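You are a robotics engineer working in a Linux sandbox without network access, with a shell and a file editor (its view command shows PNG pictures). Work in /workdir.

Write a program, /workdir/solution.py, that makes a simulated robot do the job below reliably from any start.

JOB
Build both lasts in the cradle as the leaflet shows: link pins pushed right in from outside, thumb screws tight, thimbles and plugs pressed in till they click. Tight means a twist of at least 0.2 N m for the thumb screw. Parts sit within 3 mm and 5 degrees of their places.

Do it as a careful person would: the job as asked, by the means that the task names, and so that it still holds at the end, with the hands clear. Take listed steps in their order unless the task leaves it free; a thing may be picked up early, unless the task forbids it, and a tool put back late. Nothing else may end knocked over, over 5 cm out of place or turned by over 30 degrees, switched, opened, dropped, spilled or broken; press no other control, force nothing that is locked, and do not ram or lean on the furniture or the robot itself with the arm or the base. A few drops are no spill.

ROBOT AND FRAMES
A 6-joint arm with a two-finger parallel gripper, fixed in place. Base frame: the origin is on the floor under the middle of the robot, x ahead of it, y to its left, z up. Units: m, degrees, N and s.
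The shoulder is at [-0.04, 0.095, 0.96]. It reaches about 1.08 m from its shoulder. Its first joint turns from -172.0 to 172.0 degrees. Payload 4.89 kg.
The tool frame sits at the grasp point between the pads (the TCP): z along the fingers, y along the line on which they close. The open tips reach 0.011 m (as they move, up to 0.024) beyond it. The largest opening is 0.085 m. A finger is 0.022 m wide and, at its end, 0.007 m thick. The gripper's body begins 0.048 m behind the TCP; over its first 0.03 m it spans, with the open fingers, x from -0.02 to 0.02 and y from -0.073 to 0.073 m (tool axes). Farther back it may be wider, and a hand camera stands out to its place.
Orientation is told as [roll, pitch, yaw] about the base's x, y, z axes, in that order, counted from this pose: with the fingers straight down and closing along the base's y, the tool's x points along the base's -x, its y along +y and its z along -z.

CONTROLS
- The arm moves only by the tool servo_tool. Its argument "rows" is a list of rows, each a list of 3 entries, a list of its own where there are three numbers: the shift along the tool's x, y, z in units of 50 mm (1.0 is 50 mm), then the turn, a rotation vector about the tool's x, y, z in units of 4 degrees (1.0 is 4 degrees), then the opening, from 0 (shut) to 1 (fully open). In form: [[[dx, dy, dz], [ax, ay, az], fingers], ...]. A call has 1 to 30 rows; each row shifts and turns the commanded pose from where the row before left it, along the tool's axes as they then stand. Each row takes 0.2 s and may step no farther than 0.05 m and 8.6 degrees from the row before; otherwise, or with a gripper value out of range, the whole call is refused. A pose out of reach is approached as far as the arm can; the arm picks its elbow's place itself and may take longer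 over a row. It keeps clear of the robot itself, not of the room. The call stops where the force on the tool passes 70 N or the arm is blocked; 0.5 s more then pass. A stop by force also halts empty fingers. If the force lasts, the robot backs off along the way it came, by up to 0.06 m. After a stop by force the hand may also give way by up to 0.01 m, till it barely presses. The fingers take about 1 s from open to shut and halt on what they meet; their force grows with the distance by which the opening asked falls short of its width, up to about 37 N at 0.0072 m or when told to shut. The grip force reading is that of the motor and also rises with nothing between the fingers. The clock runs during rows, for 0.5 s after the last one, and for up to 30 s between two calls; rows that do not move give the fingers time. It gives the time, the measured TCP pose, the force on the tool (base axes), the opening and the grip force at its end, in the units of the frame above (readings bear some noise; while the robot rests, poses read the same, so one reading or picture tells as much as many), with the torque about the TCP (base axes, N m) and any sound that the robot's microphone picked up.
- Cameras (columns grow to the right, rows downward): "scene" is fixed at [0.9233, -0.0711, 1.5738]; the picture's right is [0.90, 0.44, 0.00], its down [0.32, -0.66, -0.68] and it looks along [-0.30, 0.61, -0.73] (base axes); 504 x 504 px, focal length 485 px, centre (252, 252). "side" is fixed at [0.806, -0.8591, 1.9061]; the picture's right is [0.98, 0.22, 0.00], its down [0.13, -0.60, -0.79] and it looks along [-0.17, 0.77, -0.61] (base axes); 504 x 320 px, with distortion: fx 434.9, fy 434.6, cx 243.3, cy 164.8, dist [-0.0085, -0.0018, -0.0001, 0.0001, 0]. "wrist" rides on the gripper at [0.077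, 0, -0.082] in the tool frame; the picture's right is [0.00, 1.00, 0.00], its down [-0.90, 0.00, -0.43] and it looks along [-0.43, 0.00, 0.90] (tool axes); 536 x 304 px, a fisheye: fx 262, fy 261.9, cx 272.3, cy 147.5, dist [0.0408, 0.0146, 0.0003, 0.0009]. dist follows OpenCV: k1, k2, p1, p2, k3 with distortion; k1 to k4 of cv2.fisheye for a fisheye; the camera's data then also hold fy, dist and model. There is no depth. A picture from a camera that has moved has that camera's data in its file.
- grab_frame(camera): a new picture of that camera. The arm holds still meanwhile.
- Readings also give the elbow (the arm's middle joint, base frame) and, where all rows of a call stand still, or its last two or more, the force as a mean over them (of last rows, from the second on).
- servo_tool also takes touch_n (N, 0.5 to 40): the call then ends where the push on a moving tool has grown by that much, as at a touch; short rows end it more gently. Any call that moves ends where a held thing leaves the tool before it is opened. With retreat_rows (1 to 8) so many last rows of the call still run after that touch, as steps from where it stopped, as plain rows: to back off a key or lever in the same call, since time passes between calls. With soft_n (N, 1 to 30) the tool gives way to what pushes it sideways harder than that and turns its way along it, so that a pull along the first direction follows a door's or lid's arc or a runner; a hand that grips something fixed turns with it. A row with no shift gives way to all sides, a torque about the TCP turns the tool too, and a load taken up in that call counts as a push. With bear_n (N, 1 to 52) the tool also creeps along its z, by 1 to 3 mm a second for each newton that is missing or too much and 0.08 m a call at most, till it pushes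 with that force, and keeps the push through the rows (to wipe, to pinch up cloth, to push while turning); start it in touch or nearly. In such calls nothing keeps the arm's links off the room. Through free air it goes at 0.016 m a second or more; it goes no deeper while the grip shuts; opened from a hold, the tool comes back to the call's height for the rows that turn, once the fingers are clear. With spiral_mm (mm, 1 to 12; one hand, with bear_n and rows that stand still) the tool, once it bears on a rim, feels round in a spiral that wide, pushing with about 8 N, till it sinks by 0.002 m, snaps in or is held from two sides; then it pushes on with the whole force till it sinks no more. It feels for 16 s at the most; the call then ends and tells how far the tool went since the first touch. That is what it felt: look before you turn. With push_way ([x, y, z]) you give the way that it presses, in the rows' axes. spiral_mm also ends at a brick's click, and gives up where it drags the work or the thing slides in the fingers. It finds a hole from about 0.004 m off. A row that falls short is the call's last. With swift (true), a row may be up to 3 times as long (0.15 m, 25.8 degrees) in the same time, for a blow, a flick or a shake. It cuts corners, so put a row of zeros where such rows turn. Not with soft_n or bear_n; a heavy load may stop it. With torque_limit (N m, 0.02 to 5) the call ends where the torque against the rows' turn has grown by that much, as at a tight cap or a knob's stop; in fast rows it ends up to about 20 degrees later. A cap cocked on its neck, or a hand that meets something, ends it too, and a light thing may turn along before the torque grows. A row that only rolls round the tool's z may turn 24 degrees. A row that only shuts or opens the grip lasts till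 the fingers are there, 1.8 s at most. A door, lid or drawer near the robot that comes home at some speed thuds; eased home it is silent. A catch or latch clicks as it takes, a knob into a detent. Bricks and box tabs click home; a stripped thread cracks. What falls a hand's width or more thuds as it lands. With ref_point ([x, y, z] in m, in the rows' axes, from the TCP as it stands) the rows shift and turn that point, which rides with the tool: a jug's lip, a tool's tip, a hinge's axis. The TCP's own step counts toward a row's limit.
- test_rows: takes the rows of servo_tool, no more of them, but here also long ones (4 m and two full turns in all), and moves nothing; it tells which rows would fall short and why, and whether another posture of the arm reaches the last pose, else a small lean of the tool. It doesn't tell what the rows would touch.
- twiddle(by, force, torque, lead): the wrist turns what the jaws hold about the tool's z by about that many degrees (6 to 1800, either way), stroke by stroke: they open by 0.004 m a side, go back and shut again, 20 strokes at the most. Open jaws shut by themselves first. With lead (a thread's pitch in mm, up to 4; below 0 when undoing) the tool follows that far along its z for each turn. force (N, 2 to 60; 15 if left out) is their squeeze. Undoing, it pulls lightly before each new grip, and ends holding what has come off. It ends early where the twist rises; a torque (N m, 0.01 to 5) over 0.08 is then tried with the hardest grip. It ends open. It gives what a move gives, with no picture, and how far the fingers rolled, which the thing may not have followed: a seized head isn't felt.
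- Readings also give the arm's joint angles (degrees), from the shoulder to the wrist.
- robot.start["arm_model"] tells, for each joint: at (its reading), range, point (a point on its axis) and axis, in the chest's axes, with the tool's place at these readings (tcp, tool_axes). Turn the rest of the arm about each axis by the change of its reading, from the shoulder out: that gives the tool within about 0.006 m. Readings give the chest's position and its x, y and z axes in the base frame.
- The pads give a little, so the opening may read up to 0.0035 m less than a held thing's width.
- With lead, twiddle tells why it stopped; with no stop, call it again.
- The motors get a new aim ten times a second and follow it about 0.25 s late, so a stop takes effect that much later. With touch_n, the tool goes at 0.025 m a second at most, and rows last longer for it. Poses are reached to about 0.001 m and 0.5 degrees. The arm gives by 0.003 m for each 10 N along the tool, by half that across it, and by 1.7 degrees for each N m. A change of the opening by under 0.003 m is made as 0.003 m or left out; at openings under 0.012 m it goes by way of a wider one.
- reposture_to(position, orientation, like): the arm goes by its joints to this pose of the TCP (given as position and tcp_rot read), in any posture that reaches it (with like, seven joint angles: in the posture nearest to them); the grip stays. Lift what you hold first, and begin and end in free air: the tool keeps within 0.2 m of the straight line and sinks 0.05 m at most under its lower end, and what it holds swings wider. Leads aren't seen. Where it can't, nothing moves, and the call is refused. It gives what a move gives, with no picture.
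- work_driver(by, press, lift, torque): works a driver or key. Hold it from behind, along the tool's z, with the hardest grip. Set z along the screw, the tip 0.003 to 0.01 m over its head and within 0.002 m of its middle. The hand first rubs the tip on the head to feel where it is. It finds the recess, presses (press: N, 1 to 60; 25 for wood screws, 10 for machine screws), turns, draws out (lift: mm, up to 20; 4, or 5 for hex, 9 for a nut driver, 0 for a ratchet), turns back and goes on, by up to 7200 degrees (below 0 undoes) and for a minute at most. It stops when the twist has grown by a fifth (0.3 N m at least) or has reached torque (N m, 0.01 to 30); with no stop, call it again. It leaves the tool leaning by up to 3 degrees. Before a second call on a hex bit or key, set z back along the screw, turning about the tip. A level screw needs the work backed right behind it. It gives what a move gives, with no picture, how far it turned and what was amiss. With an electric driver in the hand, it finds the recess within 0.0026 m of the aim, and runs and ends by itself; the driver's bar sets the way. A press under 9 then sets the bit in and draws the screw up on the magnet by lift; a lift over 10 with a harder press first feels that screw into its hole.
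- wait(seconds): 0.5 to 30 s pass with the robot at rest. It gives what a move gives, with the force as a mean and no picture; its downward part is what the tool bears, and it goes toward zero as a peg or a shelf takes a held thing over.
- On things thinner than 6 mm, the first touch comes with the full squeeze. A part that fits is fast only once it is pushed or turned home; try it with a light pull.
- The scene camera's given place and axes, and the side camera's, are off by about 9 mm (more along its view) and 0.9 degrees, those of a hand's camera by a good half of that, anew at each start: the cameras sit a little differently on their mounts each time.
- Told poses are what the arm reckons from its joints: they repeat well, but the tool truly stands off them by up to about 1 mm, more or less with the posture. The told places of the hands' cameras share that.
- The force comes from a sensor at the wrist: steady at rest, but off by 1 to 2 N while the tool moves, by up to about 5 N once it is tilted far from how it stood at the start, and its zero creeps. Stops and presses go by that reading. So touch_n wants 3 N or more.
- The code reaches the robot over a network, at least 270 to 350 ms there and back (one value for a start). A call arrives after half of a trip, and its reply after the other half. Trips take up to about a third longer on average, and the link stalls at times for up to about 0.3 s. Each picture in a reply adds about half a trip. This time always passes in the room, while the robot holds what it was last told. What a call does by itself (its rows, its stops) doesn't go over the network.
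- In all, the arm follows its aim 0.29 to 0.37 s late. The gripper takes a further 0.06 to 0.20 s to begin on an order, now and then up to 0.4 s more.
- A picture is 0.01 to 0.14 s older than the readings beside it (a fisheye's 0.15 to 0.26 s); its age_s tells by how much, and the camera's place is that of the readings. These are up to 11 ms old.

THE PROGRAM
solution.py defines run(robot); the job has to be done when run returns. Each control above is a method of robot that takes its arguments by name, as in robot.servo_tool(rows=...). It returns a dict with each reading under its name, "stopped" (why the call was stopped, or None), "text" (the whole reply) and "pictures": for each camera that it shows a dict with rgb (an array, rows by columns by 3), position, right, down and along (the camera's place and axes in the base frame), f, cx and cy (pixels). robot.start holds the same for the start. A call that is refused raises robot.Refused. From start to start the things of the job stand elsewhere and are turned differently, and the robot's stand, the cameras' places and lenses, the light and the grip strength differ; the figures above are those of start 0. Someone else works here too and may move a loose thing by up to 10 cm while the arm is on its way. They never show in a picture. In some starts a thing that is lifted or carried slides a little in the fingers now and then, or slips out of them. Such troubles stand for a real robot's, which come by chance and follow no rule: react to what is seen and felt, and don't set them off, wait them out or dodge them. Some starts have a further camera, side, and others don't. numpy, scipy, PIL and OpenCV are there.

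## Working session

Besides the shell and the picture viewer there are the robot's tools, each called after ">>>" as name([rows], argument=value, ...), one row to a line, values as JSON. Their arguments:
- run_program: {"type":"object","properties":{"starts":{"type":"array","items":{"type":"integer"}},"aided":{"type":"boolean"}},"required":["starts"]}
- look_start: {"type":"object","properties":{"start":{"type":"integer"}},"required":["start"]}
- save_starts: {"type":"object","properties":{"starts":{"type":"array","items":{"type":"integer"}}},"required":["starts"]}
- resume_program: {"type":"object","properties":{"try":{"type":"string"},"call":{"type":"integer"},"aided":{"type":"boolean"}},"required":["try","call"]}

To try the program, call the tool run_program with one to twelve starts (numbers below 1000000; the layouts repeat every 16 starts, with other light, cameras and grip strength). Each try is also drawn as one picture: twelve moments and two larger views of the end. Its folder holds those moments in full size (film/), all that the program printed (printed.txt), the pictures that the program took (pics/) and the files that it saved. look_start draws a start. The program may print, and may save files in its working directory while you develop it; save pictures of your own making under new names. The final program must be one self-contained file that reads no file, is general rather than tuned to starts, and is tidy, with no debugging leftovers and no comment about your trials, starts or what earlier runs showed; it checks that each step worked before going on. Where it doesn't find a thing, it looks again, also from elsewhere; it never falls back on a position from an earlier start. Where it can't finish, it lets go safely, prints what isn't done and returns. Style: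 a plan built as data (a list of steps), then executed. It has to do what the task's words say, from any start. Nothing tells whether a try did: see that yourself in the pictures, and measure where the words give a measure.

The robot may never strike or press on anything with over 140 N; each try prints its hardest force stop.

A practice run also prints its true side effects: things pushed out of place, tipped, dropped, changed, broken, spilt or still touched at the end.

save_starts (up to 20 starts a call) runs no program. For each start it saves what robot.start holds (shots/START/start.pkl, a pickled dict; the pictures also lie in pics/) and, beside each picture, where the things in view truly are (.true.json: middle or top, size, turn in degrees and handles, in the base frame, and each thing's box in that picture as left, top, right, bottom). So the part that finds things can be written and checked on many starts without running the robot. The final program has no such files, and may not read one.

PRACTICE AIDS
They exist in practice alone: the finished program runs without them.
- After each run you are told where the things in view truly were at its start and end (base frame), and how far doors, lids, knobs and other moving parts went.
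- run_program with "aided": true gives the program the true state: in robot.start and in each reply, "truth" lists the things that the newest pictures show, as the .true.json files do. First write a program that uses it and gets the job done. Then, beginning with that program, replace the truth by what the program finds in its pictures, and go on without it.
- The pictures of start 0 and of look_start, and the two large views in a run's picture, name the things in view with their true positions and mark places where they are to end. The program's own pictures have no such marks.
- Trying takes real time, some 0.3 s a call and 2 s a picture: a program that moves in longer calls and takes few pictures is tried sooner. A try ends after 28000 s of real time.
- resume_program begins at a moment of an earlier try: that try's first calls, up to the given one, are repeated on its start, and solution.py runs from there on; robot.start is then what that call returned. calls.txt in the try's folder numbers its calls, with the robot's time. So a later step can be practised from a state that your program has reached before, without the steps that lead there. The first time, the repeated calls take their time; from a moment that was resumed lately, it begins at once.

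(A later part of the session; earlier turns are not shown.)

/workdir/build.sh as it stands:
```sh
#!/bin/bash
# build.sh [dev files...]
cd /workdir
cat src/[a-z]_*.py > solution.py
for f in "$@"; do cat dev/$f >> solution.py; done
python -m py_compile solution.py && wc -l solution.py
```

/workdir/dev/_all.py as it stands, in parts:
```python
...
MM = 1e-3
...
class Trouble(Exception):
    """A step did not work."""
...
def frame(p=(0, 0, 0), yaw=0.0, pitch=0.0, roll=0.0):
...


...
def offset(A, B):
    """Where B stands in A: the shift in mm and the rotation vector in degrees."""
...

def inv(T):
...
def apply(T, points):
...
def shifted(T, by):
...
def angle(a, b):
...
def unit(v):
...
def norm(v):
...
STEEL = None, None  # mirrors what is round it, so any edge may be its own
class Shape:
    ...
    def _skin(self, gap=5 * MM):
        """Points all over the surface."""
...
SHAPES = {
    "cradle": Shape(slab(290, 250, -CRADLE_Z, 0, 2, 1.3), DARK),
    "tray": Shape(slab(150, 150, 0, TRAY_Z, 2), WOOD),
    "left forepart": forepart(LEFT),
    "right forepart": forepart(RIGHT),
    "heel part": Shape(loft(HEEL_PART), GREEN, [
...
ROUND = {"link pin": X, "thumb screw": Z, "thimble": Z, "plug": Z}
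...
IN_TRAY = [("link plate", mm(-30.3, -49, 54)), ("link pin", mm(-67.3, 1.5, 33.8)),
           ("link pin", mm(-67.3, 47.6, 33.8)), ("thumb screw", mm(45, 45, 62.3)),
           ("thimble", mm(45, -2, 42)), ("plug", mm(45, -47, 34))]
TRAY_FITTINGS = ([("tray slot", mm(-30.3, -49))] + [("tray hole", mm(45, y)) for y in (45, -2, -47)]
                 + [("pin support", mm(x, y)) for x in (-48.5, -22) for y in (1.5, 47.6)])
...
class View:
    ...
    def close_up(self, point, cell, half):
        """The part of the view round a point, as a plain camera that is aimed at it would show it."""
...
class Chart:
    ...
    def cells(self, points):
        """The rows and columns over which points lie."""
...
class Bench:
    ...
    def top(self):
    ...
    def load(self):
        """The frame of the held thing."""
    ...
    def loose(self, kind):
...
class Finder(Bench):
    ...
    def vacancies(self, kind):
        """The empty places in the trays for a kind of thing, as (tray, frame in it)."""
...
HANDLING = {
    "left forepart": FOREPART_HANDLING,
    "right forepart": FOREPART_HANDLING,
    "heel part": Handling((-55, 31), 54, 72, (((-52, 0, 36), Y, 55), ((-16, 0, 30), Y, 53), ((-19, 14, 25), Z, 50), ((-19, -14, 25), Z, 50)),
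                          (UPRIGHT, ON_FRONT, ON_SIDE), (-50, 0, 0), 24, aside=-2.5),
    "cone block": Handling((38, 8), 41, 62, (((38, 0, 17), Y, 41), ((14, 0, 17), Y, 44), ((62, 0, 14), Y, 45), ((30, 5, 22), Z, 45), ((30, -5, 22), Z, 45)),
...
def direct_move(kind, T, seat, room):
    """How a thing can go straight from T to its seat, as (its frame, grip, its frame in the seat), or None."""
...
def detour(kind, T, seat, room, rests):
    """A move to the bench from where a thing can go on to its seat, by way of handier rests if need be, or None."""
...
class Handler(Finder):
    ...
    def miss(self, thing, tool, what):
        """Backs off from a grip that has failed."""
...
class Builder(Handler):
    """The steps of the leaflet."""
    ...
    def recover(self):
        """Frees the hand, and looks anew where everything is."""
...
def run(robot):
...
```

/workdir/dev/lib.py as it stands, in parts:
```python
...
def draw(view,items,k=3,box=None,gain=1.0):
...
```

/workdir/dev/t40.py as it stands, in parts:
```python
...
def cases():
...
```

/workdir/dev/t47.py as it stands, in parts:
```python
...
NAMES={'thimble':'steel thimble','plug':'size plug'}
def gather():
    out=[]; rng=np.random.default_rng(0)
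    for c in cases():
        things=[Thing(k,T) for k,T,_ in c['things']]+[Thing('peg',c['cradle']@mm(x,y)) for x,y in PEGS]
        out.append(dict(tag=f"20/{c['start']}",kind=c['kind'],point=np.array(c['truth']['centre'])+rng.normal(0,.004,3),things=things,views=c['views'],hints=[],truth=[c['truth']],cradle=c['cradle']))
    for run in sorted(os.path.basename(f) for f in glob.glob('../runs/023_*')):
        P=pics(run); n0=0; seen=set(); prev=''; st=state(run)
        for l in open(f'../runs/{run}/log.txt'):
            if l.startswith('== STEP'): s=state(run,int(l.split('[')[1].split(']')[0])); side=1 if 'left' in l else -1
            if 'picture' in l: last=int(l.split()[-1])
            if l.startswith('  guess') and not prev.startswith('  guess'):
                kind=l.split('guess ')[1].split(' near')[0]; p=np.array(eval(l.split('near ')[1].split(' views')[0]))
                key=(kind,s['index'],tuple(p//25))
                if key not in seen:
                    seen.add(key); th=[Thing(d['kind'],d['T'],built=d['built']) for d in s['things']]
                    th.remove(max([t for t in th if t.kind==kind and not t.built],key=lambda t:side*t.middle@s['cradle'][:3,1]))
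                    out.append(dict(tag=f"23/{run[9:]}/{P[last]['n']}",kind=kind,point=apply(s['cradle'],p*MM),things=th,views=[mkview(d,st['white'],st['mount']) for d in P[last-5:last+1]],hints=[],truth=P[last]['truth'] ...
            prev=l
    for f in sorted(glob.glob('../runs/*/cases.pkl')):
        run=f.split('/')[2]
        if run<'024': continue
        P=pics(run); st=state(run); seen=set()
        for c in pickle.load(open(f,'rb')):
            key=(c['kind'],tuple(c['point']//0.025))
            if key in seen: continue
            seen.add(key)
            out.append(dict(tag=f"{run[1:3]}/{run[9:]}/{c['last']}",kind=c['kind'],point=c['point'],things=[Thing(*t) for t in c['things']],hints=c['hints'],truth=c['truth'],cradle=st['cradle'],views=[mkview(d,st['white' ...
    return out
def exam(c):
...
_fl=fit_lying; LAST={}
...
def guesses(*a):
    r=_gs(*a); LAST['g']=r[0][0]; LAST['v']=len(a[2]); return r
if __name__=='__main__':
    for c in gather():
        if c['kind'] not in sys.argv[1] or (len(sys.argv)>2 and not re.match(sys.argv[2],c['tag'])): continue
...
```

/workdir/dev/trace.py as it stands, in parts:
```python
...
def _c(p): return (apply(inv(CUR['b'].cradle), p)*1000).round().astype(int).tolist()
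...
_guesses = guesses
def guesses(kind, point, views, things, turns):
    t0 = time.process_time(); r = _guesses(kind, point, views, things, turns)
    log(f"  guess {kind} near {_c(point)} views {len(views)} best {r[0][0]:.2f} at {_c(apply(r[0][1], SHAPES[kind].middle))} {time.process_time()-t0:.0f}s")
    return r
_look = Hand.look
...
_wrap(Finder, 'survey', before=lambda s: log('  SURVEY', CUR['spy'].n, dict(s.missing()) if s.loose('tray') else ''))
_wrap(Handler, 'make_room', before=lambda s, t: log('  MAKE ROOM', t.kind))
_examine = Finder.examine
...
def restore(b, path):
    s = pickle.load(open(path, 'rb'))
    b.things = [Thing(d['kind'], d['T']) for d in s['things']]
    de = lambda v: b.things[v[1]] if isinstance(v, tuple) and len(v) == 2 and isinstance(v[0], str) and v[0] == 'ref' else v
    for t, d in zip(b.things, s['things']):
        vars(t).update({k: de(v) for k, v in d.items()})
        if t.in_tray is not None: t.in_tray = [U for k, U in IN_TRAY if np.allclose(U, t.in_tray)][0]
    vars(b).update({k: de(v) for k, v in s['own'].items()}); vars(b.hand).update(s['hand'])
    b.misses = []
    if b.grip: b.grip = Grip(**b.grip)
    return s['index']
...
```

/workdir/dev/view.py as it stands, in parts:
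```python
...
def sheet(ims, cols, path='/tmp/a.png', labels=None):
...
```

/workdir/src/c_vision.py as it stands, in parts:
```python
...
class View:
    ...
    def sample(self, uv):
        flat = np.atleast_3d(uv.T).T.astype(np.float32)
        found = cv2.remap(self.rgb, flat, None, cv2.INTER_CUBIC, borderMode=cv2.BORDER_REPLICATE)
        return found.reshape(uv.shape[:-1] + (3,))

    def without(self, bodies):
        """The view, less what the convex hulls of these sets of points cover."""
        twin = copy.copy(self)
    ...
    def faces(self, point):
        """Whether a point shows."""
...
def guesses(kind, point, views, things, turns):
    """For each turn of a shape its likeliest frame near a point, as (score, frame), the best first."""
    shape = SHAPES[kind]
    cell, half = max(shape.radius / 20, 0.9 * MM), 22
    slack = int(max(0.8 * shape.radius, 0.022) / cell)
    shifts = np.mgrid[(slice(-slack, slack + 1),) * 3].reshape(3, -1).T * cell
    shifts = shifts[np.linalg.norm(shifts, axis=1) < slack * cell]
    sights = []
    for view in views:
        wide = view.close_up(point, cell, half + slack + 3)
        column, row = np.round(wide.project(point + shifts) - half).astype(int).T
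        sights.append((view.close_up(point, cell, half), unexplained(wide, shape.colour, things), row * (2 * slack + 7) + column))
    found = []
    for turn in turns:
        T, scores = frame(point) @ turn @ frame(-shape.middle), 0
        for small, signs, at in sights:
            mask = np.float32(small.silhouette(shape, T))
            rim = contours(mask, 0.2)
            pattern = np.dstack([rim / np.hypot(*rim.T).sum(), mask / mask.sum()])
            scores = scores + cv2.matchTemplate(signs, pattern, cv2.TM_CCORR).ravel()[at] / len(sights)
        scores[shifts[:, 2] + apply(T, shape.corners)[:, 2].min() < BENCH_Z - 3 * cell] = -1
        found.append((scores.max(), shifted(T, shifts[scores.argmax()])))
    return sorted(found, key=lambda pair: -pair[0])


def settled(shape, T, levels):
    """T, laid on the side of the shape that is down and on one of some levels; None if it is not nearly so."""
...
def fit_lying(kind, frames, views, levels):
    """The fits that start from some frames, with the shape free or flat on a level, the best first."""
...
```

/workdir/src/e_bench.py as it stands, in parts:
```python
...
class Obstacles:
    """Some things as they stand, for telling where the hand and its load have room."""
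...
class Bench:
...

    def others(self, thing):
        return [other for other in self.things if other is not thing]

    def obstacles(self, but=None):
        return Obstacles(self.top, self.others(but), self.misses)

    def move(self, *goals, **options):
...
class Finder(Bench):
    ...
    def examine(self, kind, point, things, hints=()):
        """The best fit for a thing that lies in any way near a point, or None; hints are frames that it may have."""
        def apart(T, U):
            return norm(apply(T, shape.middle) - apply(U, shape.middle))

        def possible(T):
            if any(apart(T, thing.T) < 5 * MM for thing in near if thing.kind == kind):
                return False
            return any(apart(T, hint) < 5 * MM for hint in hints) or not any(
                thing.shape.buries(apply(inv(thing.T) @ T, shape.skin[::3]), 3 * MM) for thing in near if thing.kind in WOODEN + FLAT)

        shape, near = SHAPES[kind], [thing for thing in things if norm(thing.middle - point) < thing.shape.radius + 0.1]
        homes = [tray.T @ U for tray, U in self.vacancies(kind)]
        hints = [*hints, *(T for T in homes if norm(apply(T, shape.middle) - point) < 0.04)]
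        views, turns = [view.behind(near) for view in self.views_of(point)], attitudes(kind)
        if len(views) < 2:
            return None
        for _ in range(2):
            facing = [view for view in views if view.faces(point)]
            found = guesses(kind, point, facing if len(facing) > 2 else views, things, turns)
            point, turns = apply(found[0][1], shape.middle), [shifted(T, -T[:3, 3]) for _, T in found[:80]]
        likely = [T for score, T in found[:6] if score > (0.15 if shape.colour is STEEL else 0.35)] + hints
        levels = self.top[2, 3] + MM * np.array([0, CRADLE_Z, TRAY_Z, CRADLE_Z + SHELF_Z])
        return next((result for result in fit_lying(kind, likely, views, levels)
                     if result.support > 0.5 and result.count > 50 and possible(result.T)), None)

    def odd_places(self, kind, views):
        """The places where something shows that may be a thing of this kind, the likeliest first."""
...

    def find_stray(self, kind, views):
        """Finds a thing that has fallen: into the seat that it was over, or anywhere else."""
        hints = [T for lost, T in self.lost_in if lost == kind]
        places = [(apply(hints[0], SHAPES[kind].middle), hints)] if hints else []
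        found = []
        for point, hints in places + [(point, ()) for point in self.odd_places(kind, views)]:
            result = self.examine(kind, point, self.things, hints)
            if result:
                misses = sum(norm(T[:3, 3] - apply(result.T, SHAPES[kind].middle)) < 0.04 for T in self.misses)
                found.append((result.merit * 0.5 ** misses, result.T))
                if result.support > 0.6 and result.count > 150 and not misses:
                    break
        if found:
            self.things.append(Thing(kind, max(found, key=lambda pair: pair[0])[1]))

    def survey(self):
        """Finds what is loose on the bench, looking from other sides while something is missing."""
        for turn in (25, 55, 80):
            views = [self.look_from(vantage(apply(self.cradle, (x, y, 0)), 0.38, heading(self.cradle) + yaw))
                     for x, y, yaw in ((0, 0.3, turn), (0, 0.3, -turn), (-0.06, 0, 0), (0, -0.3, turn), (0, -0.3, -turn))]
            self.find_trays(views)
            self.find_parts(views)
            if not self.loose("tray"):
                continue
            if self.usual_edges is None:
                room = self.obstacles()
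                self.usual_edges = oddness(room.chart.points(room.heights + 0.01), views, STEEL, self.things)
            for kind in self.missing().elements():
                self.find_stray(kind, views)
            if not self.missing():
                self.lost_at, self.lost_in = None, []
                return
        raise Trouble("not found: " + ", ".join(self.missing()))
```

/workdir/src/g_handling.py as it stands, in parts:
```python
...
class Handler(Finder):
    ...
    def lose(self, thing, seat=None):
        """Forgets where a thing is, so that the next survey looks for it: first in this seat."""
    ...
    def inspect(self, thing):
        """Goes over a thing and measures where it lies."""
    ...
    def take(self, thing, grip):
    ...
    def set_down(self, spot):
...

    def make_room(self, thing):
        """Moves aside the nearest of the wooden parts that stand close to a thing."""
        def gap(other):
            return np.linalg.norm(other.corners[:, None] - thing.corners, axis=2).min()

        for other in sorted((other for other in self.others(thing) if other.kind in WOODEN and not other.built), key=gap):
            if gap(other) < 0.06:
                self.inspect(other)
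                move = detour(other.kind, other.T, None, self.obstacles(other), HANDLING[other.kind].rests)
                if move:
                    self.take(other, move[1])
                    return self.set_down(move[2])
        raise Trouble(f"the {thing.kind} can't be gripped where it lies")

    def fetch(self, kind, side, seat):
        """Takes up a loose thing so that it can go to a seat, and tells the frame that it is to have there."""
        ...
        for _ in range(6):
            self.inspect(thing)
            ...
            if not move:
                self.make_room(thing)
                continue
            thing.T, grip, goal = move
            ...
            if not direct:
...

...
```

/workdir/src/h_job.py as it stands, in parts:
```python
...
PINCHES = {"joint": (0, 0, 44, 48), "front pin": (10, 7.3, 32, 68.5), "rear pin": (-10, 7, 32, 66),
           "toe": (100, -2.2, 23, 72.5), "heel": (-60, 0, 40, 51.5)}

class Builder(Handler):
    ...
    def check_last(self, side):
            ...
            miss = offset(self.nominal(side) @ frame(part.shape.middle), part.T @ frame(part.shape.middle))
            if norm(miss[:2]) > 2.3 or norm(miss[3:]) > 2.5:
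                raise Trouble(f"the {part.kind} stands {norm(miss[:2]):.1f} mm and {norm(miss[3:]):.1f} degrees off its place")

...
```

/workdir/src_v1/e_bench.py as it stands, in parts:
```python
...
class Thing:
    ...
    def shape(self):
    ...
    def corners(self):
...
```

```bash
cd /workdir/src; python - <<'EOF'
def sub(f,a,b,n=1):
    s=open(f).read(); assert s.count(a)>=1,(f,a); assert n!=1 or s.count(a)==1,(f,a,s.count(a)); open(f,'w').write(s.replace(a,b))
sub('h_job.py','"heel": (-60, 0, 40, 51.5)','"heel": (-60, 0, 40, 50.5)')
sub('h_job.py','norm(miss[:2]) > 2.3 or norm(miss[3:]) > 2.5','norm(miss[:2]) > 2.8 or norm(miss[3:]) > 4')
sub('e_bench.py','''        for _ in range(2):
            facing = [view for view in views if view.faces(point)]
            found = guesses(kind, point, facing if len(facing) > 2 else views, things, turns)
            point, turns = apply(found[0][1], shape.middle), [shifted(T, -T[:3, 3]) for _, T in found[:80]]
        likely = [T for score, T in found[:6] if score > (0.15 if shape.colour is STEEL else 0.35)] + hints
''','''        found, likely = [], []
        for _ in range(2):
            facing = [view for view in views if view.faces(point)]
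            found += guesses(kind, point, facing if len(facing) > 2 else views, things, turns)
            found.sort(key=lambda pair: -pair[0])
            point, turns = apply(found[0][1], shape.middle), [shifted(T, -T[:3, 3]) for _, T in found[:80]]
        for score, T in found:  # the best few, and then some that are more and more unlike them
            if score > (0.15 if shape.colour is STEEL else 0.35) and len(likely) < 8:
                likely += [T] * all(norm(offset(T, U)) > 5 * len(likely) for U in likely)
''')
sub('e_bench.py','fit_lying(kind, likely, views, levels)','fit_lying(kind, likely + hints, views, levels)')
sub('c_vision.py','''    """For each turn of a shape its likeliest frame near a point, as (score, frame), the best first."""''','''    """For each turn of a shape its likeliest frame near a point, as (score, frame)."""''')
sub('c_vision.py','''    return sorted(found, key=lambda pair: -pair[0])


def settled''','''    return found


def settled''')
EOF
cd ../dev; sed -i "s/LAST\['g'\]=r\[0\]\[0\]/LAST['g']=max(x[0] for x in r)/" t47.py
python - <<'EOF'
s=open('trace.py').read()
s=s.replace("r = _guesses(kind, point, views, things, turns)\n","rs = _guesses(kind, point, views, things, turns); r = sorted(rs, key=lambda p: -p[0])\n").replace('''{time.process_time()-t0:.0f}s")
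    return r''','''{time.process_time()-t0:.0f}s")
    return rs''')
open('trace.py','w').write(s)
EOF
(timeout 570 python t47.py "link pin" "2[46]/(8|11)" > /tmp/p1.txt 2>&1 &) ; timeout 570 python t47.py "link pin" "2[46]/(5|6|10)" > /tmp/p2.txt 2>&1; sleep 5; cat /tmp/p1.txt /tmp/p2.txt
```

```text
24/10/314 k pin [-130, 310, 3] g=0.48/6 OK s=0.60 n=199 flat e=[0.4, 0.6, -0.3]
24/10/327 k pin [-100, 300, 25] g=0.49/6 OK s=0.65 n=217 flat e=[0.5, 0.3, -0.3]
24/10/340 k pin [-155, 330, 25] g=0.47/6 OK s=0.69 n=225 flat e=[0.0, -0.8, -0.3]
24/10/396 k pin [-145, 290, 25] g=0.31/6 no s=0.51 n=111  e=-
24/5/359 k pin [-60, 240, 3] g=0.45/6 OK s=0.66 n=218 flat e=[0.4, 0.6, 1.2]
24/5/372 k pin [-150, 350, 25] g=0.26/6 no s=0.64 n=77  e=-
24/5/385 k pin [-45, 210, 3] g=0.45/6 OK s=0.67 n=222 flat e=[0.8, 0.2, 1.2]
24/5/449 k pin [-9, -70, 35] g=0.21/5 no s=0.53 n=75 flat e=-
24/5/462 k pin [-5, -195, 3] g=0.42/6 OK s=0.60 n=198 flat e=[0.4, -0.5, 1.2]
24/5/475 k pin [5, -225, 3] g=0.44/6 OK s=0.55 n=182 flat e=[-0.2, 0.9, 1.2]
24/5/488 k pin [-25, -20, 11] g=0.20/4 no s=0.56 n=80 flat e=-
24/5/550 k pin [-45, 68, 35] g=0.18/6 no s=0.30 n=97  e=-
24/5/563 k pin [-45, 200, 3] g=0.47/6 OK s=0.67 n=221 flat e=[0.1, -0.0, 1.2]
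24/5/576 k pin [-45, 235, 3] g=0.44/6 OK s=0.67 n=218 flat e=[0.5, -0.0, 1.2]
24/5/589 k pin [-30, 25, 11] g=0.19/6 no s=0.63 n=84 flat e=-
24/6/308 k pin [-45, 210, 3] g=0.45/6 OK s=0.65 n=213 flat e=[0.8, -0.9, 0.4]
24/6/321 k pin [-30, 180, 3] g=0.46/6 OK s=0.67 n=221 flat e=[1.0, -0.4, 0.4]
24/6/334 k pin [-105, 315, 25] g=0.29/6 no s=0.50 n=124  e=-
24/6/397 k pin [-135, -400, 25] g=0.31/6 no s=0.72 n=29 flat e=-
24/6/410 k pin [-105, -280, 3] g=0.36/6 OK s=0.85 n=292  e=[0.2, -0.3, -0.7]
24/6/474 k pin [-65, 200, 3] g=0.46/6 OK s=0.67 n=221 flat e=[1.0, -0.3, 0.4]
24/6/487 k pin [-55, 170, 3] g=0.47/6 OK s=0.68 n=220 flat e=[1.4, -0.1, 0.4]
24/6/563 k pin [-100, -245, 3] g=0.43/6 OK s=0.68 n=223 flat e=[0.7, 0.8, 0.4]
24/6/589 k pin [-70, -235, 3] g=0.45/6 OK s=0.60 n=197 flat e=[1.1, 1.3, 0.4]
26/10/255 k pin [-85, 230, 3] g=0.43/6 OK s=0.64 n=199  e=[-0.0, -0.7, -1.3]
26/10/320 k pin [-45, -69, 35] g=0.30/4 no s=0.69 n=107  e=[-8.9, 9.8, 1.8]
26/10/333 k pin [-50, -145, 3] g=0.35/6 OK s=0.62 n=190  e=[-0.8, 1.1, -0.7]
26/10/356 k pin [-20, -220, -1] g=0.45/6 OK s=0.73 n=224 flat e=[-0.5, 1.2, -0.2]
```

```bash
cd /workdir/dev; cat /tmp/p1.txt; python - <<'EOF'
s=open('t47.py').read()
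s=s.replace("def gather():","def gather(pat='.'):").replace("    for c in cases():","    for c in cases() if re.match(pat,'20/') or pat.startswith('20') else ():").replace("glob.glob('../runs/023_*')):","glob.glob('../runs/023_*') if re.match(pat,'23/'+f.split('start')[1]+'/')):")
s=s.replace("        if run<'024': continue","        if run<'024' or not re.match(pat.rsplit('/',1)[0] if pat.count('/')>1 else pat,f'{run[1:3]}/{run[9:]}/'): continue").replace("for c in gather():","for c in gather(*sys.argv[2:3]):")
open('t47.py','w').write(s)
EOF
timeout 570 python t47.py "link pin" "26/(8|11)"
```

```text
26/11/285 k pin [-85, 245, 25] g=0.34/6 OK s=0.67 n=163 flat e=[0.9, -1.6, 0.1]
26/8/328 k pin [20, 470, 3] g=0.51/5 OK s=0.58 n=141  e=[-5.7, 1.6, 9.7]
26/8/341 k pin [-115, 260, 3] g=0.30/6 no s=0.58 n=74  e=-
26/8/354 k pin [-140, 400, 3] g=0.30/6 no s=0.61 n=104  e=-
26/8/368 k pin [-30, 25, 11] g=0.21/6 no s=0.61 n=83 flat e=-
```

```bash
cd /workdir/dev; cat > t51.py <<'EOF'
exec(open('t47.py').read().split("if __name__")[0])
ALL=[]
def fit_lying(kind,frames,*a):
    r=_fl(kind,frames,*a); ALL[:]=[frames,r]; return r
c=[c for c in gather(sys.argv[1]) if c['tag']==sys.argv[1]][0]
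r=exam(c); sh=SHAPES[c['kind']]
cf=lambda T:(apply(inv(c['cradle'])@T,sh.middle)*1e3).round(1)
print('truth',[(apply(inv(c['cradle']),t['centre'])*1e3).round(1) for t in c['truth'] if t['name']==NAMES.get(c['kind'],c['kind'])])
for T in ALL[0]: print('guess',cf(T),(c['cradle'][:3,:3].T@T[:3,0]).round(2))
for q in ALL[1][:8]: print(cf(q.T),(c['cradle'][:3,:3].T@q.T[:3,0]).round(2),round(q.support,2),q.count,q.doubt[2]==0)
p=apply(ALL[1][0].T,sh.middle)
ims=[]
for q in ALL[1][:2]:
    ims+=[draw(v.close_up(p,100*MM/240,120),[(sh,q.T)],1) for v in c['views']]
sheet(ims,len(c['views']))
EOF
python t51.py 26/8/328
```

```text
Traceback (most recent call last):
  File "/workdir/dev/t51.py", line 1, in <module>
    exec(open('t47.py').read().split("if __name__")[0])
    ~~~~^^^^^^^^^^^^^^^^^^^^^^^^^^^^^^^^^^^^^^^^^^^^^^^
  File "<string>", line 1
    exec(open('t40.py').read().split("
                                     ^
SyntaxError: unterminated string literal (detected at line 1)
```

View /tmp/a.png

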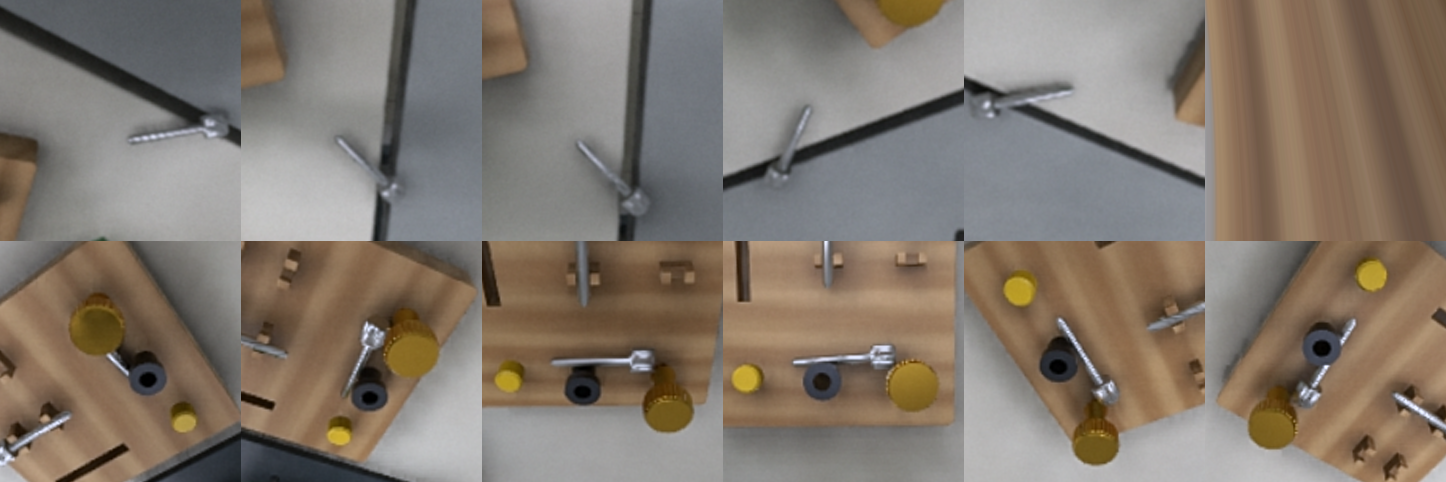

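```bash
cd /workdir/dev; sed -i '1s/.*/exec(open("t47.py").read().rsplit("if __name__",1)[0])/' t51.py; python t51.py 26/8/328
```

```text
truth [array([ 36.7, 496.5,  -3.5]), array([-122.4,  350.1,   25.5]), array([-134.1, -323.8,   25.5]), array([-137.6, -369.8,   25.5])]
guess [  6.8 505.2  -4.9] [-1.    0.05 -0.03]
guess [  9.  507.4  -3.3] [-0.99 -0.08 -0.13]
guess [  5.7 506.3  -3.3] [-0.97  0.13 -0.18]
guess [  6.8 507.4  -1.8] [ 0.98  0.04 -0.2 ]
guess [ -3.1 504.1  -0.2] [0.98 0.07 0.19]
guess [ -6.4 500.8   1.3] [ 0.88  0.28 -0.39]
guess [ 29.9 499.7  10.7] [-0.79 -0.48  0.38]
guess [ 17.8 489.8  15.4] [ 0.79  0.37 -0.48]
[ 33.8 501.7   6.2] [-0.84 -0.44  0.33] 0.58 141 False
[ 13.1 507.8  -7.5] [-1.   -0.03  0.02] 0.58 141 False
[ 14.5 506.7  -2.7] [-1.   -0.01 -0.09] 0.51 129 True
[  6.1 506.6  -3.9] [-0.97  0.07 -0.22] 0.53 134 False
[ -1.4 506.3  -1.1] [ 1.   -0.01  0.  ] 0.46 121 True
[  6.5 506.6  -2.7] [-1.   -0.   -0.09] 0.46 119 True
[  6.4 506.6  -2.7] [-1.   -0.   -0.09] 0.46 118 True
[  9.1 506.6  -2.7] [ 1.   -0.01 -0.09] 0.45 115 True
```

View /tmp/a.png

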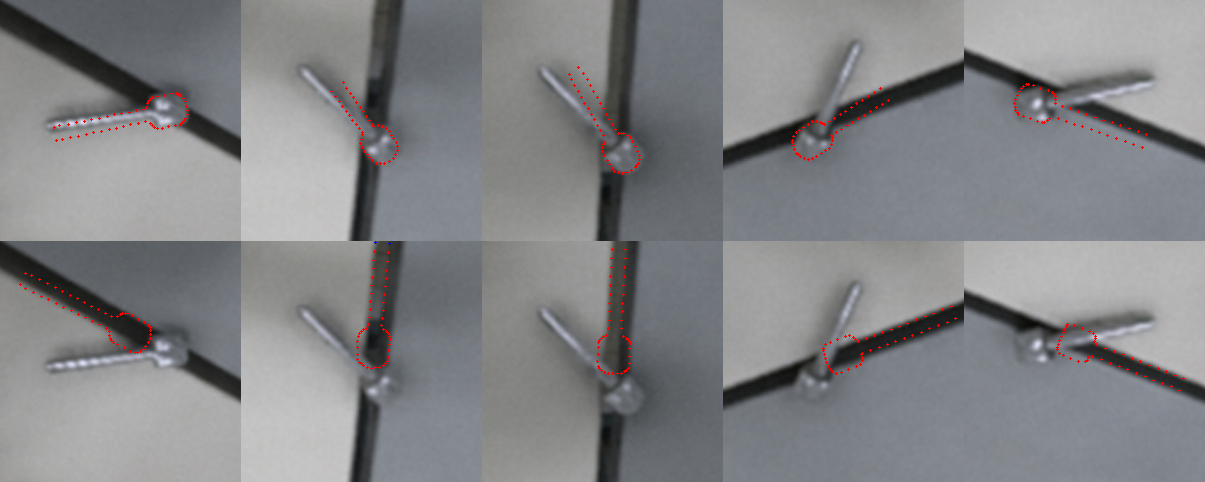

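```bash
cd /workdir/dev; sed -i 's/^r=exam(c);/if len(sys.argv)>2: c["point"]=apply(c["cradle"],np.array(eval(sys.argv[2]))*MM)\nr=exam(c);/' t51.py; python t51.py 26/8/328 34,502,6;  python t51.py 26/8/328 13,508,-7 | tail -8
```

```text
truth [array([ 36.7, 496.5,  -3.5]), array([-122.4,  350.1,   25.5]), array([-134.1, -323.8,   25.5]), array([-137.6, -369.8,   25.5])]
guess [ 10.9 509.7  -6.5] [-1.    0.05 -0.03]
guess [ 14.2 508.6  -6.5] [-0.99 -0.08 -0.13]
guess [  6.5 507.5  -4.9] [-0.97  0.13 -0.18]
guess [  6.5 507.5  -4.9] [ 1.   -0.01  0.04]
guess [ -7.8 504.2  -3.3] [-0.98  0.19  0.06]
guess [ -6.7 505.3  -4.9] [ 0.96  0.25 -0.14]
guess [ 14.2 504.2   4.4] [-0.9  -0.3   0.33]
guess [ 39.5 496.5  -3.3] [-0.65 -0.76 -0.05]
[ 37.3 495.9  -2.7] [-0.69 -0.72 -0.09] 0.65 159 True
[ 15.7 508.   -8. ] [-1.   -0.02 -0.  ] 0.6 145 False
[ 38.6 496.3  -4.5] [-0.68 -0.73 -0.09] 0.6 144 False
[ 15.8 506.8  -2.7] [-1.   -0.01 -0.09] 0.51 127 True
[  8.3 507.7  -7.8] [ 1.   -0.03  0.07] 0.48 120 False
[ 13.7 510.9  -9.4] [-1.    0.08 -0.06] 0.47 115 False
[  6.6 507.2  -5. ] [-0.96  0.1  -0.27] 0.43 109 False
[ -5.4 506.9  -6.2] [ 0.96  0.23 -0.18] 0.34 88 False
[ 34.  499.5   3.1] [-0.82 -0.55  0.16] 0.6 152 False
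[ 11.7 506.6  -2.7] [-1.   -0.   -0.09] 0.48 122 True
[ 11.8 508.4  -7.5] [-1.   -0.03 -0.04] 0.52 127 False
[  5.3 506.6  -2.7] [-1.   -0.01 -0.09] 0.44 116 True
[  8.  507.6  -7.4] [ 1.   -0.03  0.05] 0.49 121 False
[  9.2 506.6  -2.7] [ 1.   -0.01 -0.09] 0.44 113 True
[-10.2 506.6  -2.7] [ 1.   -0.   -0.09] 0.44 114 True
[ 14.  511.   -9.5] [-1.    0.08 -0.05] 0.46 112 False
```

```bash
cd /workdir/src; python - <<'EOF'
def sub(f,a,b,n=1):
    s=open(f).read(); assert s.count(a)>=1,(f,a); assert n!=1 or s.count(a)==1,(f,a,s.count(a)); open(f,'w').write(s.replace(a,b))
s=open('e_bench.py').read()
a=s.index('    def find_stray'); b=s.index('    def survey')
s=s[:a]+'''    def find_stray(self, kind, views):
        """Finds a thing that has fallen: into the seat that it was over, or anywhere else."""
        def places():
            yield from [middle(T) for T in hints[:1]]
            yield from self.odd_places(kind, views)
            if best:
                yield middle(best.T)

        def middle(T):
            return apply(T, SHAPES[kind].middle)

        best, hints = None, [T for lost, T in self.lost_in if lost == kind]
        for point in places():
            result = self.examine(kind, point, self.things, [T for T in hints if norm(middle(T) - point) < 0.06])
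            if result:
                misses = sum(norm(T[:3, 3] - middle(result.T)) < 0.04 for T in self.misses)
                result.merit *= 0.5 ** misses
                best = max(result, best or result, key=lambda found: found.merit)
                if not misses and (result.support > 0.85 or result.support > 0.6 and result.count > 150):
                    break
        if best:
            self.things.append(Thing(kind, best.T))

'''+s[b:]
open('e_bench.py','w').write(s)
sub('e_bench.py','''    def others(self, thing):
        return [other for other in self.things if other is not thing]

    def obstacles(self, but=None):
        return Obstacles(self.top, self.others(but), self.misses)
''','''    def others(self, *but):
        return [thing for thing in self.things if thing not in but]

    def obstacles(self, *but):
        return Obstacles(self.top, self.others(*but), self.misses)
''')
s=open('g_handling.py').read()
a=s.index('    def make_room'); b=s.index('    def fetch')
s=s[:a]+'''    def make_room(self, thing, target):
        """Moves aside one of the loose parts that keep the fingers from a thing."""
        def gap(other):
            return np.linalg.norm(other.corners[:, None] - apply(thing.T, thing.shape.skin[::4]), axis=2).min()

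        def no_help(other):
            return not detour(thing.kind, thing.T, target, self.obstacles(thing, other), HANDLING[thing.kind].rests)

        near = [other for other in self.others(thing) if other.kind in HANDLING and not other.built and gap(other) < 0.06]
        for other in sorted(near, key=lambda other: (no_help(other), other.kind == "thumb screw", gap(other))):
            self.inspect(other)
            move = detour(other.kind, other.T, None, self.obstacles(other), HANDLING[other.kind].rests)
            if move:
                other.T, grip, spot = move
                self.take(other, grip)
                return self.set_down(spot)
        self.misses.append(frame(thing.middle))
        self.lose(thing)
        raise Trouble(f"the {thing.kind} can't be gripped where it lies")

'''+s[b:]
s=s.replace("self.make_room(thing)\n","self.make_room(thing, target)\n")
open('g_handling.py','w').write(s)
EOF
cd ../dev; sed -i "s/before=lambda s, t: log('  MAKE ROOM', t.kind)/before=lambda s, t, g: log('  MAKE ROOM', t.kind)/" trace.py; cat t43.py; cat ../runs/026_start11/calls.txt | sed -n 258,266p
```

```text
exec(open('lib.py').read())
# offline: plan from random fallen poses until a direct move exists
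import sys
rng=np.random.default_rng(int(sys.argv[1]) if len(sys.argv)>1 else 0)
class H: pass
def world(run,n=None,step=None):
    fs=sorted(glob.glob(f'/workdir/runs/{run}/state_*.pkl'),key=lambda f:int(f.split('_')[-1][:-4]))
    s=[q for q in (pickle.load(open(f,'rb')) for f in fs) if q['index']==step][0]
    b=Builder(H()); b.cradle=s['cradle']; b.things=[Thing(d['kind'],d['T'],built=d['built'] and d['kind']!='cradle',side=d['side']) for d in s['things']]
    for t,d in zip(b.things,s['things']):
        if d['tray'][1] if isinstance(d['tray'],tuple) else None: t.tray=b.things[d['tray'][1]]; t.in_tray=[U for k,U in IN_TRAY if np.allclose(U,d['in_tray'])][0]
    b.things+=[Thing('peg',b.cradle@mm(x,y)) for x,y in PEGS]
    return b
ATT={'wood':[frame(roll=90),frame(roll=-90),frame(roll=105),frame(roll=-113),frame(roll=180),frame(roll=151),frame()],
 'link plate':[frame(),frame(roll=90),frame(roll=-90),frame(roll=180),frame(pitch=90)],'link pin':[frame(pitch=4.5)],
 'thumb screw':[frame(pitch=78),frame(),frame(roll=180)],'thimble':[frame(pitch=84),frame(),frame(roll=180)],'plug':[frame(pitch=90),frame(),frame(roll=180)]}
STEPS=[('left forepart',2,None),('heel part',4,'forepart'),('link plate',8,'joint'),('link pin',10,'forepart'),('cone block',16,'joint'),('thumb screw',18,'forepart'),('plug',22,'forepart'),('thimble',26,'heel part')]
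if __name__=='__main__':
  t0=time.time()
  for k in HANDLING: print(k,len(grips_of(k)),end='; ')
  print(round(time.time()-t0,1))
  for kind,step,host in STEPS:
    if len(sys.argv)>2 and kind not in sys.argv[2]: continue
    res=[]
    for trial in range(14):
        b=world(f'018_start{rng.choice([2,3,4,7,9,12,13])}',step=step); seat=b.seat(kind,1,host)
        t=max(b.loose(kind),key=lambda t:t.middle@b.cradle[:3,1]); home=t.T; room=b.obstacles(t); sh=t.shape
        A=ATT.get(kind,ATT['wood']); ai=trial%len(A)
        while True:
            U=frame(yaw=rng.uniform(0,360))@A[ai]@frame(-sh.middle); U=shifted(U,-Z*apply(U,sh.corners)[:,2].min())
            p=(rng.uniform(-.15,.1),rng.uniform(.07,.3),0); U=shifted(U,apply(b.top,p))
            hs=room.heights[room.chart.cells(apply(U,sh.skin))]
            if hs.max()<0.0085 and np.ptp(hs)<0.001: U=shifted(U,Z*hs.max()); break
        t0=time.time(); T=U; moves=''
        for _ in range(5):
            target=home if kind=='link pin' else seat
            d=direct_move(kind,T,target,room); m=d or detour(kind,T,target,room,HANDLING[kind].rests)
            if not m: moves+='X(%d,%d)'%(p[0]*1e3,p[1]*1e3); break
            tw,g,goal=m; moves+=f"{'D' if d else 'd'}{angle((tw@g.T)[:3,2],-Z):.0f}/{angle((goal@g.T)[:3,2],-Z):.0f}w{g.width:.0f} "
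            if d: break
            T=goal
        res.append(f'{ai}:{moves}{time.time()-t0:.0f}s')
    print(kind,' | '.join(res),flush=True)
258 759.8 s servo_tool
259 761.5 s servo_tool
260 763.0 s servo_tool
261 764.6 s servo_tool
262 766.7 s servo_tool
263 768.3 s servo_tool
264 773.4 s servo_tool
265 773.7 s grab_frame
266 777.8 s servo_tool
```

```bash
cd /workdir/dev; cat > t52.py <<'EOF'
exec(open('lib.py').read())
# offline: things that have rolled up against something; can the planner get them?
import sys
from scipy.spatial import cKDTree
rng=np.random.default_rng(int(sys.argv[1]))
class H: pass
def world(run,step):
    fs=sorted(glob.glob(f'/workdir/runs/{run}/state_*.pkl'),key=lambda f:int(f.split('_')[-1][:-4]))
    s=[q for q in (pickle.load(open(f,'rb')) for f in fs) if q['index']==step][0]
    b=Builder(H()); b.cradle=s['cradle']; b.things=[Thing(d['kind'],d['T'],built=d['built'],side=d['side']) for d in s['things']]
    for t,d in zip(b.things,s['things']):
        if isinstance(d['tray'],tuple): t.tray=b.things[d['tray'][1]]; t.in_tray=[U for k,U in IN_TRAY+TRAY_FITTINGS if np.allclose(U,d['in_tray'])][0]
    if not b.loose('pin support'): b.things+=[Thing(k,t.T@U,t,U) for t in b.loose('tray') for k,U in TRAY_FITTINGS]
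    return b
ATT={'link plate':frame(roll=90),'link pin':frame(pitch=4.5),'thumb screw':frame(pitch=78),'thimble':frame(pitch=84),'plug':frame(pitch=90)}
STEPS={'link plate':[(6,'joint'),(7,'joint')],'link pin':[(8,'forepart'),(9,'forepart'),(10,'heel part'),(11,'heel part')],'thumb screw':[(14,'forepart'),(15,'forepart')],'plug':[(16,'forepart'),(17,'forepart')],'thimble':[(18,'heel part'),(19,'heel part')]}
def sample(kind):
    step,host=STEPS[kind][rng.integers(len(STEPS[kind]))]; side=1 if step%2==0 else -1
    b=world(rng.choice(['021_start2','022_start3','022_start4','024_start5','024_start6','026_start10']),step); seat=b.seat(kind,side,host)
    t=max(b.loose(kind),key=lambda t:side*t.middle@b.cradle[:3,1]); home=t.middle; t.tray=None; sh=t.shape; room=b.obstacles(t)
    pts=np.vstack([apply(o.T,o.shape._skin(0.002)) for o in b.others(t) if o.kind not in('tray slot','tray hole')])
    while True:
        U=frame(yaw=rng.uniform(0,360))@ATT[kind]@frame(-sh.middle); U=shifted(U,-Z*apply(U,sh.corners)[:,2].min())
        p=home+(seat[:3,3]-home)*rng.uniform(0,1)+rng.normal(0,.025,3); p[2]=b.top[2,3]; U=shifted(U,p)
        hs=room.heights[room.chart.cells(apply(U,sh.skin))]
        if hs.max()<0.0225 and np.ptp(hs)<0.001: U=shifted(U,Z*hs.max()); level=hs.max(); break
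    tree=cKDTree(pts[pts[:,2]>b.top[2,3]+level+0.002]); ax=U[:3,:3]@ROUND.get(kind,X); way=unit(np.cross(Z,ax))*rng.choice([-1,1]); skin=sh._skin(0.002)
    for k in range(60):
        V=shifted(U,way*0.001); q=apply(V,skin)
        if tree.query(q)[0].min()<0.0012 or room.heights[room.chart.cells(apply(V,sh.middle))]<level-0.001: break
        U=V
    t.T=U; near=min(b.others(t),key=lambda o:cKDTree(apply(o.T,o.shape.skin)[apply(o.T,o.shape.skin)[:,2]>b.top[2,3]+level+0.002].reshape(-1,3).tolist()+[[9,9,9]]).query(apply(U,sh.skin))[0].min())
    return b,t,seat,level,k<59,near.kind
def plan(b,t,seat):
    kind=t.kind; moves=''
    for _ in range(6):
        room=b.obstacles(t); target=seat
        if kind=='link pin': tr,U=min(b.vacancies(kind),key=lambda p:norm(p[0].middle-t.middle)); target=tr.T@U
        d=direct_move(kind,t.T,target,room); m=d or detour(kind,t.T,target,room,HANDLING[kind].rests)
        if not m:
            b.inspect=lambda o:None; st={}
            b.take=lambda o,g:st.update(o=o); b.set_down=lambda spot:(setattr(st['o'],'T',spot),setattr(st['o'],'tray',None))
            try: b.make_room(t,target); moves+=f"R({st['o'].kind[-5:]}) "; continue
            except Trouble: return moves+'X'
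        tw,g,goal=m; moves+=f"{'D' if d else 'd'}{angle((tw@g.T)[:3,2],-Z):.0f}w{g.width:.0f} "
        if d: return moves
        t.T=goal
    return moves+'X'
if __name__=='__main__':
  for kind in sys.argv[2].split(','):
    res=Counter(); bad=[]
    for trial in range(int(sys.argv[3])):
        b,t,seat,level,touch,near=sample(kind); p=(apply(inv(b.cradle),t.middle)*1e3).round().astype(int).tolist(); T=t.T.copy(); t0=time.time(); m=plan(b,t,seat)
        res['X' if 'X' in m else 'R' if 'R' in m else m[0]]+=1
        if 'X' in m or 'R' in m: print('  ',kind,p,f'level {level*1e3:.0f}',near if touch else 'free',f'axis {(b.cradle[:3,:3].T@T[:3,:3]@ROUND.get(kind,X)).round(1)}',m,f'{time.time()-t0:.0f}s',flush=True)
    print(kind,dict(res),flush=True)
EOF
(timeout 570 python t52.py 1 "link pin,link plate" 50 > /tmp/p1.txt 2>&1 &) ; timeout 570 python t52.py 2 "thumb screw,plug,thimble" 40 > /tmp/p2.txt 2>&1; sleep 30; cat /tmp/p1.txt /tmp/p2.txt
```

```text
   link pin [-35, 135, -2] level 0 cradle axis [ 1.  -0.2 -0.1] X 1s
   link pin [-33, 136, -2] level 0 cradle axis [ 1.  -0.2 -0.1] X 1s
link pin {'d': 16, 'D': 32, 'X': 2}
link plate {'d': 50}
thumb screw {'d': 9, 'D': 31}
   plug [-59, 286, 0] level 0 tray axis [0.8 0.6 0. ] X 4s
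   plug [94, -138, 0] level 0 cradle axis [-0.8  0.6  0. ] X 3s
plug {'d': 38, 'X': 2}
thimble {'D': 28, 'd': 12}
```

```bash
cd /workdir; sed -i 's/\[U for k, U in IN_TRAY if np.allclose/[U for k, U in IN_TRAY + TRAY_FITTINGS if np.allclose/' dev/trace.py; cp runs/026_start11/state_253.pkl runs/026_start11/state_263.pkl; cat > dev/cfg.py <<'EOF'
RESUME=('026_start11',263); STOP=9
def BEFORE(b):
    b.hand.aim=b.hand.pose; b.hand.asked=b.hand.opening
    t=min(b.loose('link pin'),key=lambda t:norm(np.array(_c(t.middle))-(-154,274,26))); b.lose(t); b.lost_at=apply(b.cradle,np.array([-99,220,51])*MM)
    b.recover()
EOF
./build.sh spy.py trace.py cfg.py
```

```text
1987 solution.py
```

>>> resume_program(try="026_start11", call=263, aided=true)

```text
start 11: the program ran to its end; ended at 1509 s after 251 calls; force stops 0; side effects: none; picture: runs/027_start11/film.png
truly, at the start (base frame, m): left forepart middle [0.466, 0.784, 0.768], turned 49.0 degrees; heel part middle [0.381, 0.533, 0.787], turned -32.0 degrees; cone block middle [0.48, 0.959, 0.763], turned 72.0 degrees; link plate middle [0.341, 0.627, 0.772], turned 45.0 degrees; link pin middle [0.267, 0.69, 0.774], turned -45.0 degrees; link pin middle [0.3, 0.658, 0.774], turned -45.0 degrees; right forepart middle [0.751, 0.493, 0.768], turned 48.0 degrees; heel part middle [0.629, 0.359, 0.787], turned 34.0 degrees; cone block middle [0.852, 0.36, 0.763], turned 42.0 degrees; link plate middle [0.742, 0.195, 0.772], turned 47.0 degrees; link pin middle [0.667, 0.257, 0.774], turned -43.0 degrees; link pin middle [0.701, 0.225, 0.774], turned -43.0 degrees; thumb screw middle [0.326, 0.747, 0.774], turned -45.0 degrees; steel thimble middle [0.36, 0.714, 0.764], turned -45.0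 degrees; size plug middle [0.392, 0.682, 0.763], turned -45.0 degrees; thumb screw middle [0.725, 0.314, 0.774], turned -43.0 degrees
truly, at the end (base frame, m): left forepart middle [0.563, 0.681, 0.776], turned 45.0 degrees; heel part middle [0.475, 0.595, 0.795], turned 44.0 degrees; cone block middle [0.48, 0.959, 0.763], turned 72.0 degrees; link plate middle [0.509, 0.628, 0.792], turned 44.0 degrees; link pin middle [0.514, 0.649, 0.783], turned 47.0 degrees; link pin middle [0.302, 0.657, 0.774], turned -44.0 degrees; right forepart middle [0.647, 0.598, 0.776], turned 45.0 degrees; heel part middle [0.56, 0.51, 0.795], turned 45.0 degrees; cone block middle [0.852, 0.36, 0.763], turned 42.0 degrees; link plate middle [0.595, 0.544, 0.792], turned 44.0 degrees; link pin middle [0.667, 0.257, 0.774], turned -43.0 degrees; link pin middle [0.7, 0.225, 0.774], turned -43.0 degrees; thumb screw middle [0.327, 0.745, 0.774], turned -44.0 degrees; steel thimble middle [0.435, 0.796, 0.758], turned -45.0 degrees; size plug middle [0.392, 0.682, 0.763], turned -44.0 degrees; thumb screw middle [0.725, 0.314, 0.774], turned -43.0 degrees
Trouble: the fingers met something on their way to the link pin
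Trouble: the link pin is not right in: the last measures 64 mm at the front pin instead of 68
```

```bash
cd /workdir; ls runs | tail -2; grep -v "   \[\|guess\|fit \|lined" runs/027*/log.txt | cut -c1-150
```

```text
026_start8
027_start11
  SURVEY 264 {'link pin': 1}
  LYING link pin s=0.69 n=167 at [-82, 236, 19] z-axis [-0.03 -0.18  0.98] err [ 1.6 -0.5  0.3] 96.2 tilt 85
== STEP 8 [290] push in the left front pin
  MAKE ROOM link pin
  TAKE thimble at [-72, 224, 16] w=21 cost=-100 lean=0 err [-1.4 -1.6 -0.2] 89.7 tilt 0
  letgo thimble [-0.6 -0.1 -0.2  0.   0.1 -0.1] at [40, 220, 10]
  TAKE link pin at [-82, 236, 19] w=5.5 cost=23 lean=3 err [1.6 7.3 0.2] -100.8 tilt 85
TROUBLE [301] the fingers met something on their way to the link pin
  SURVEY 302 {'link pin': 1}
  LYING link pin s=0.62 n=200 at [-98, 232, 19] z-axis [ 0.01 -0.18  0.98] err [ 2.3 -1.4  0.5] -87.1 tilt 85
  LYING link pin s=0.60 n=198 at [-98, 232, 19] z-axis [0.15 0.1  0.98] err [ 2.2 -1.6  0. ] -87.2 tilt 85
  LYING link pin s=0.55 n=84 at [34, 233, 21] z-axis [0.95 0.19 0.25] err [-25.  -72.4 107.1] 129.6 tilt 85
  LYING link pin NO s=0.38 n=115 at [-118, 269, 16] z-axis [-0.04  0.05  1.  ] err [-33.6 -22.3  -1.2] -108.7 tilt 85
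  LYING link pin s=0.62 n=200 at [-98, 232, 19] z-axis [ 0.01 -0.18  0.98] err [ 2.3 -1.5  0.5] -87.1 tilt 85
  TAKE link pin at [-98, 232, 19] w=5.5 cost=27 lean=5 err [ 2.3 -1.5  0.3] -87.1 tilt 85
  letgo link pin [ 0.2  0.3  0.   0.3 -0.1 -0.2] at [-100, 380, -1]
  LYING link pin s=0.66 n=200 at [-106, 378, -3] z-axis [ 0.06 -0.17  0.98] err [ 0.8 -1.8  0.5] 68.8 tilt 85
  TAKE link pin at [-106, 378, -3] w=13.5 cost=-97 lean=5 err [ 0.8 -1.9  0.2] 68.8 tilt 85
  letgo link pin [-0.5  1.8 -1.6  0.2 -0.   0.1] at [-155, 272, 26]
  TAKE link pin at [-154, 273, 26] w=13.5 cost=-100 lean=0 err [ 3.2 -1.7 -3.4] 147.1 tilt 107
  HELD link pin [418] truth-belief in tool [ 4.7  1.4 -3.5] tilt 107 SLID
  letgo link pin [-2.   0.6  5.1 -0.1 -0.2 -0. ] at [-10, 69, 35]
TROUBLE [435] the last measures 64 mm at the front pin instead of 68
TROUBLE [435] the link pin is not right in: the last measures 64 mm at the front pin instead of 68
  SURVEY 436 {'link pin': 1}
  LYING link pin NO s=0.45 n=89 at [-13, 91, 8] z-axis [-0.33 -0.37  0.87] err [46.7 88.1 24.7] -25.6 tilt 85
  LYING link pin s=0.66 n=198 at [10, 188, -3] z-axis [-0.1   0.15  0.98] err [-0.   2.2 -0.3] -87.1 tilt 85
  TAKE link pin at [10, 188, -3] w=13.5 cost=-97 lean=5 err [-0.   2.2  0.1] -87.1 tilt 85
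  letgo link pin [ 0.   3.2 -0.7 -0.1 -0.  -0.4] at [-155, 270, 26]
  TAKE link pin at [-154, 272, 26] w=13.5 cost=-100 lean=0 err [-1.  -1.9 -0.4] -89.5 tilt 90
  HELD link pin [499] truth-belief in tool [ 0.3  1.4 -0.1] tilt 90
  letgo link pin [-0.1 -0.1  0.6 -0.1  0.1  0.2] at [-8, 71, 35]
```

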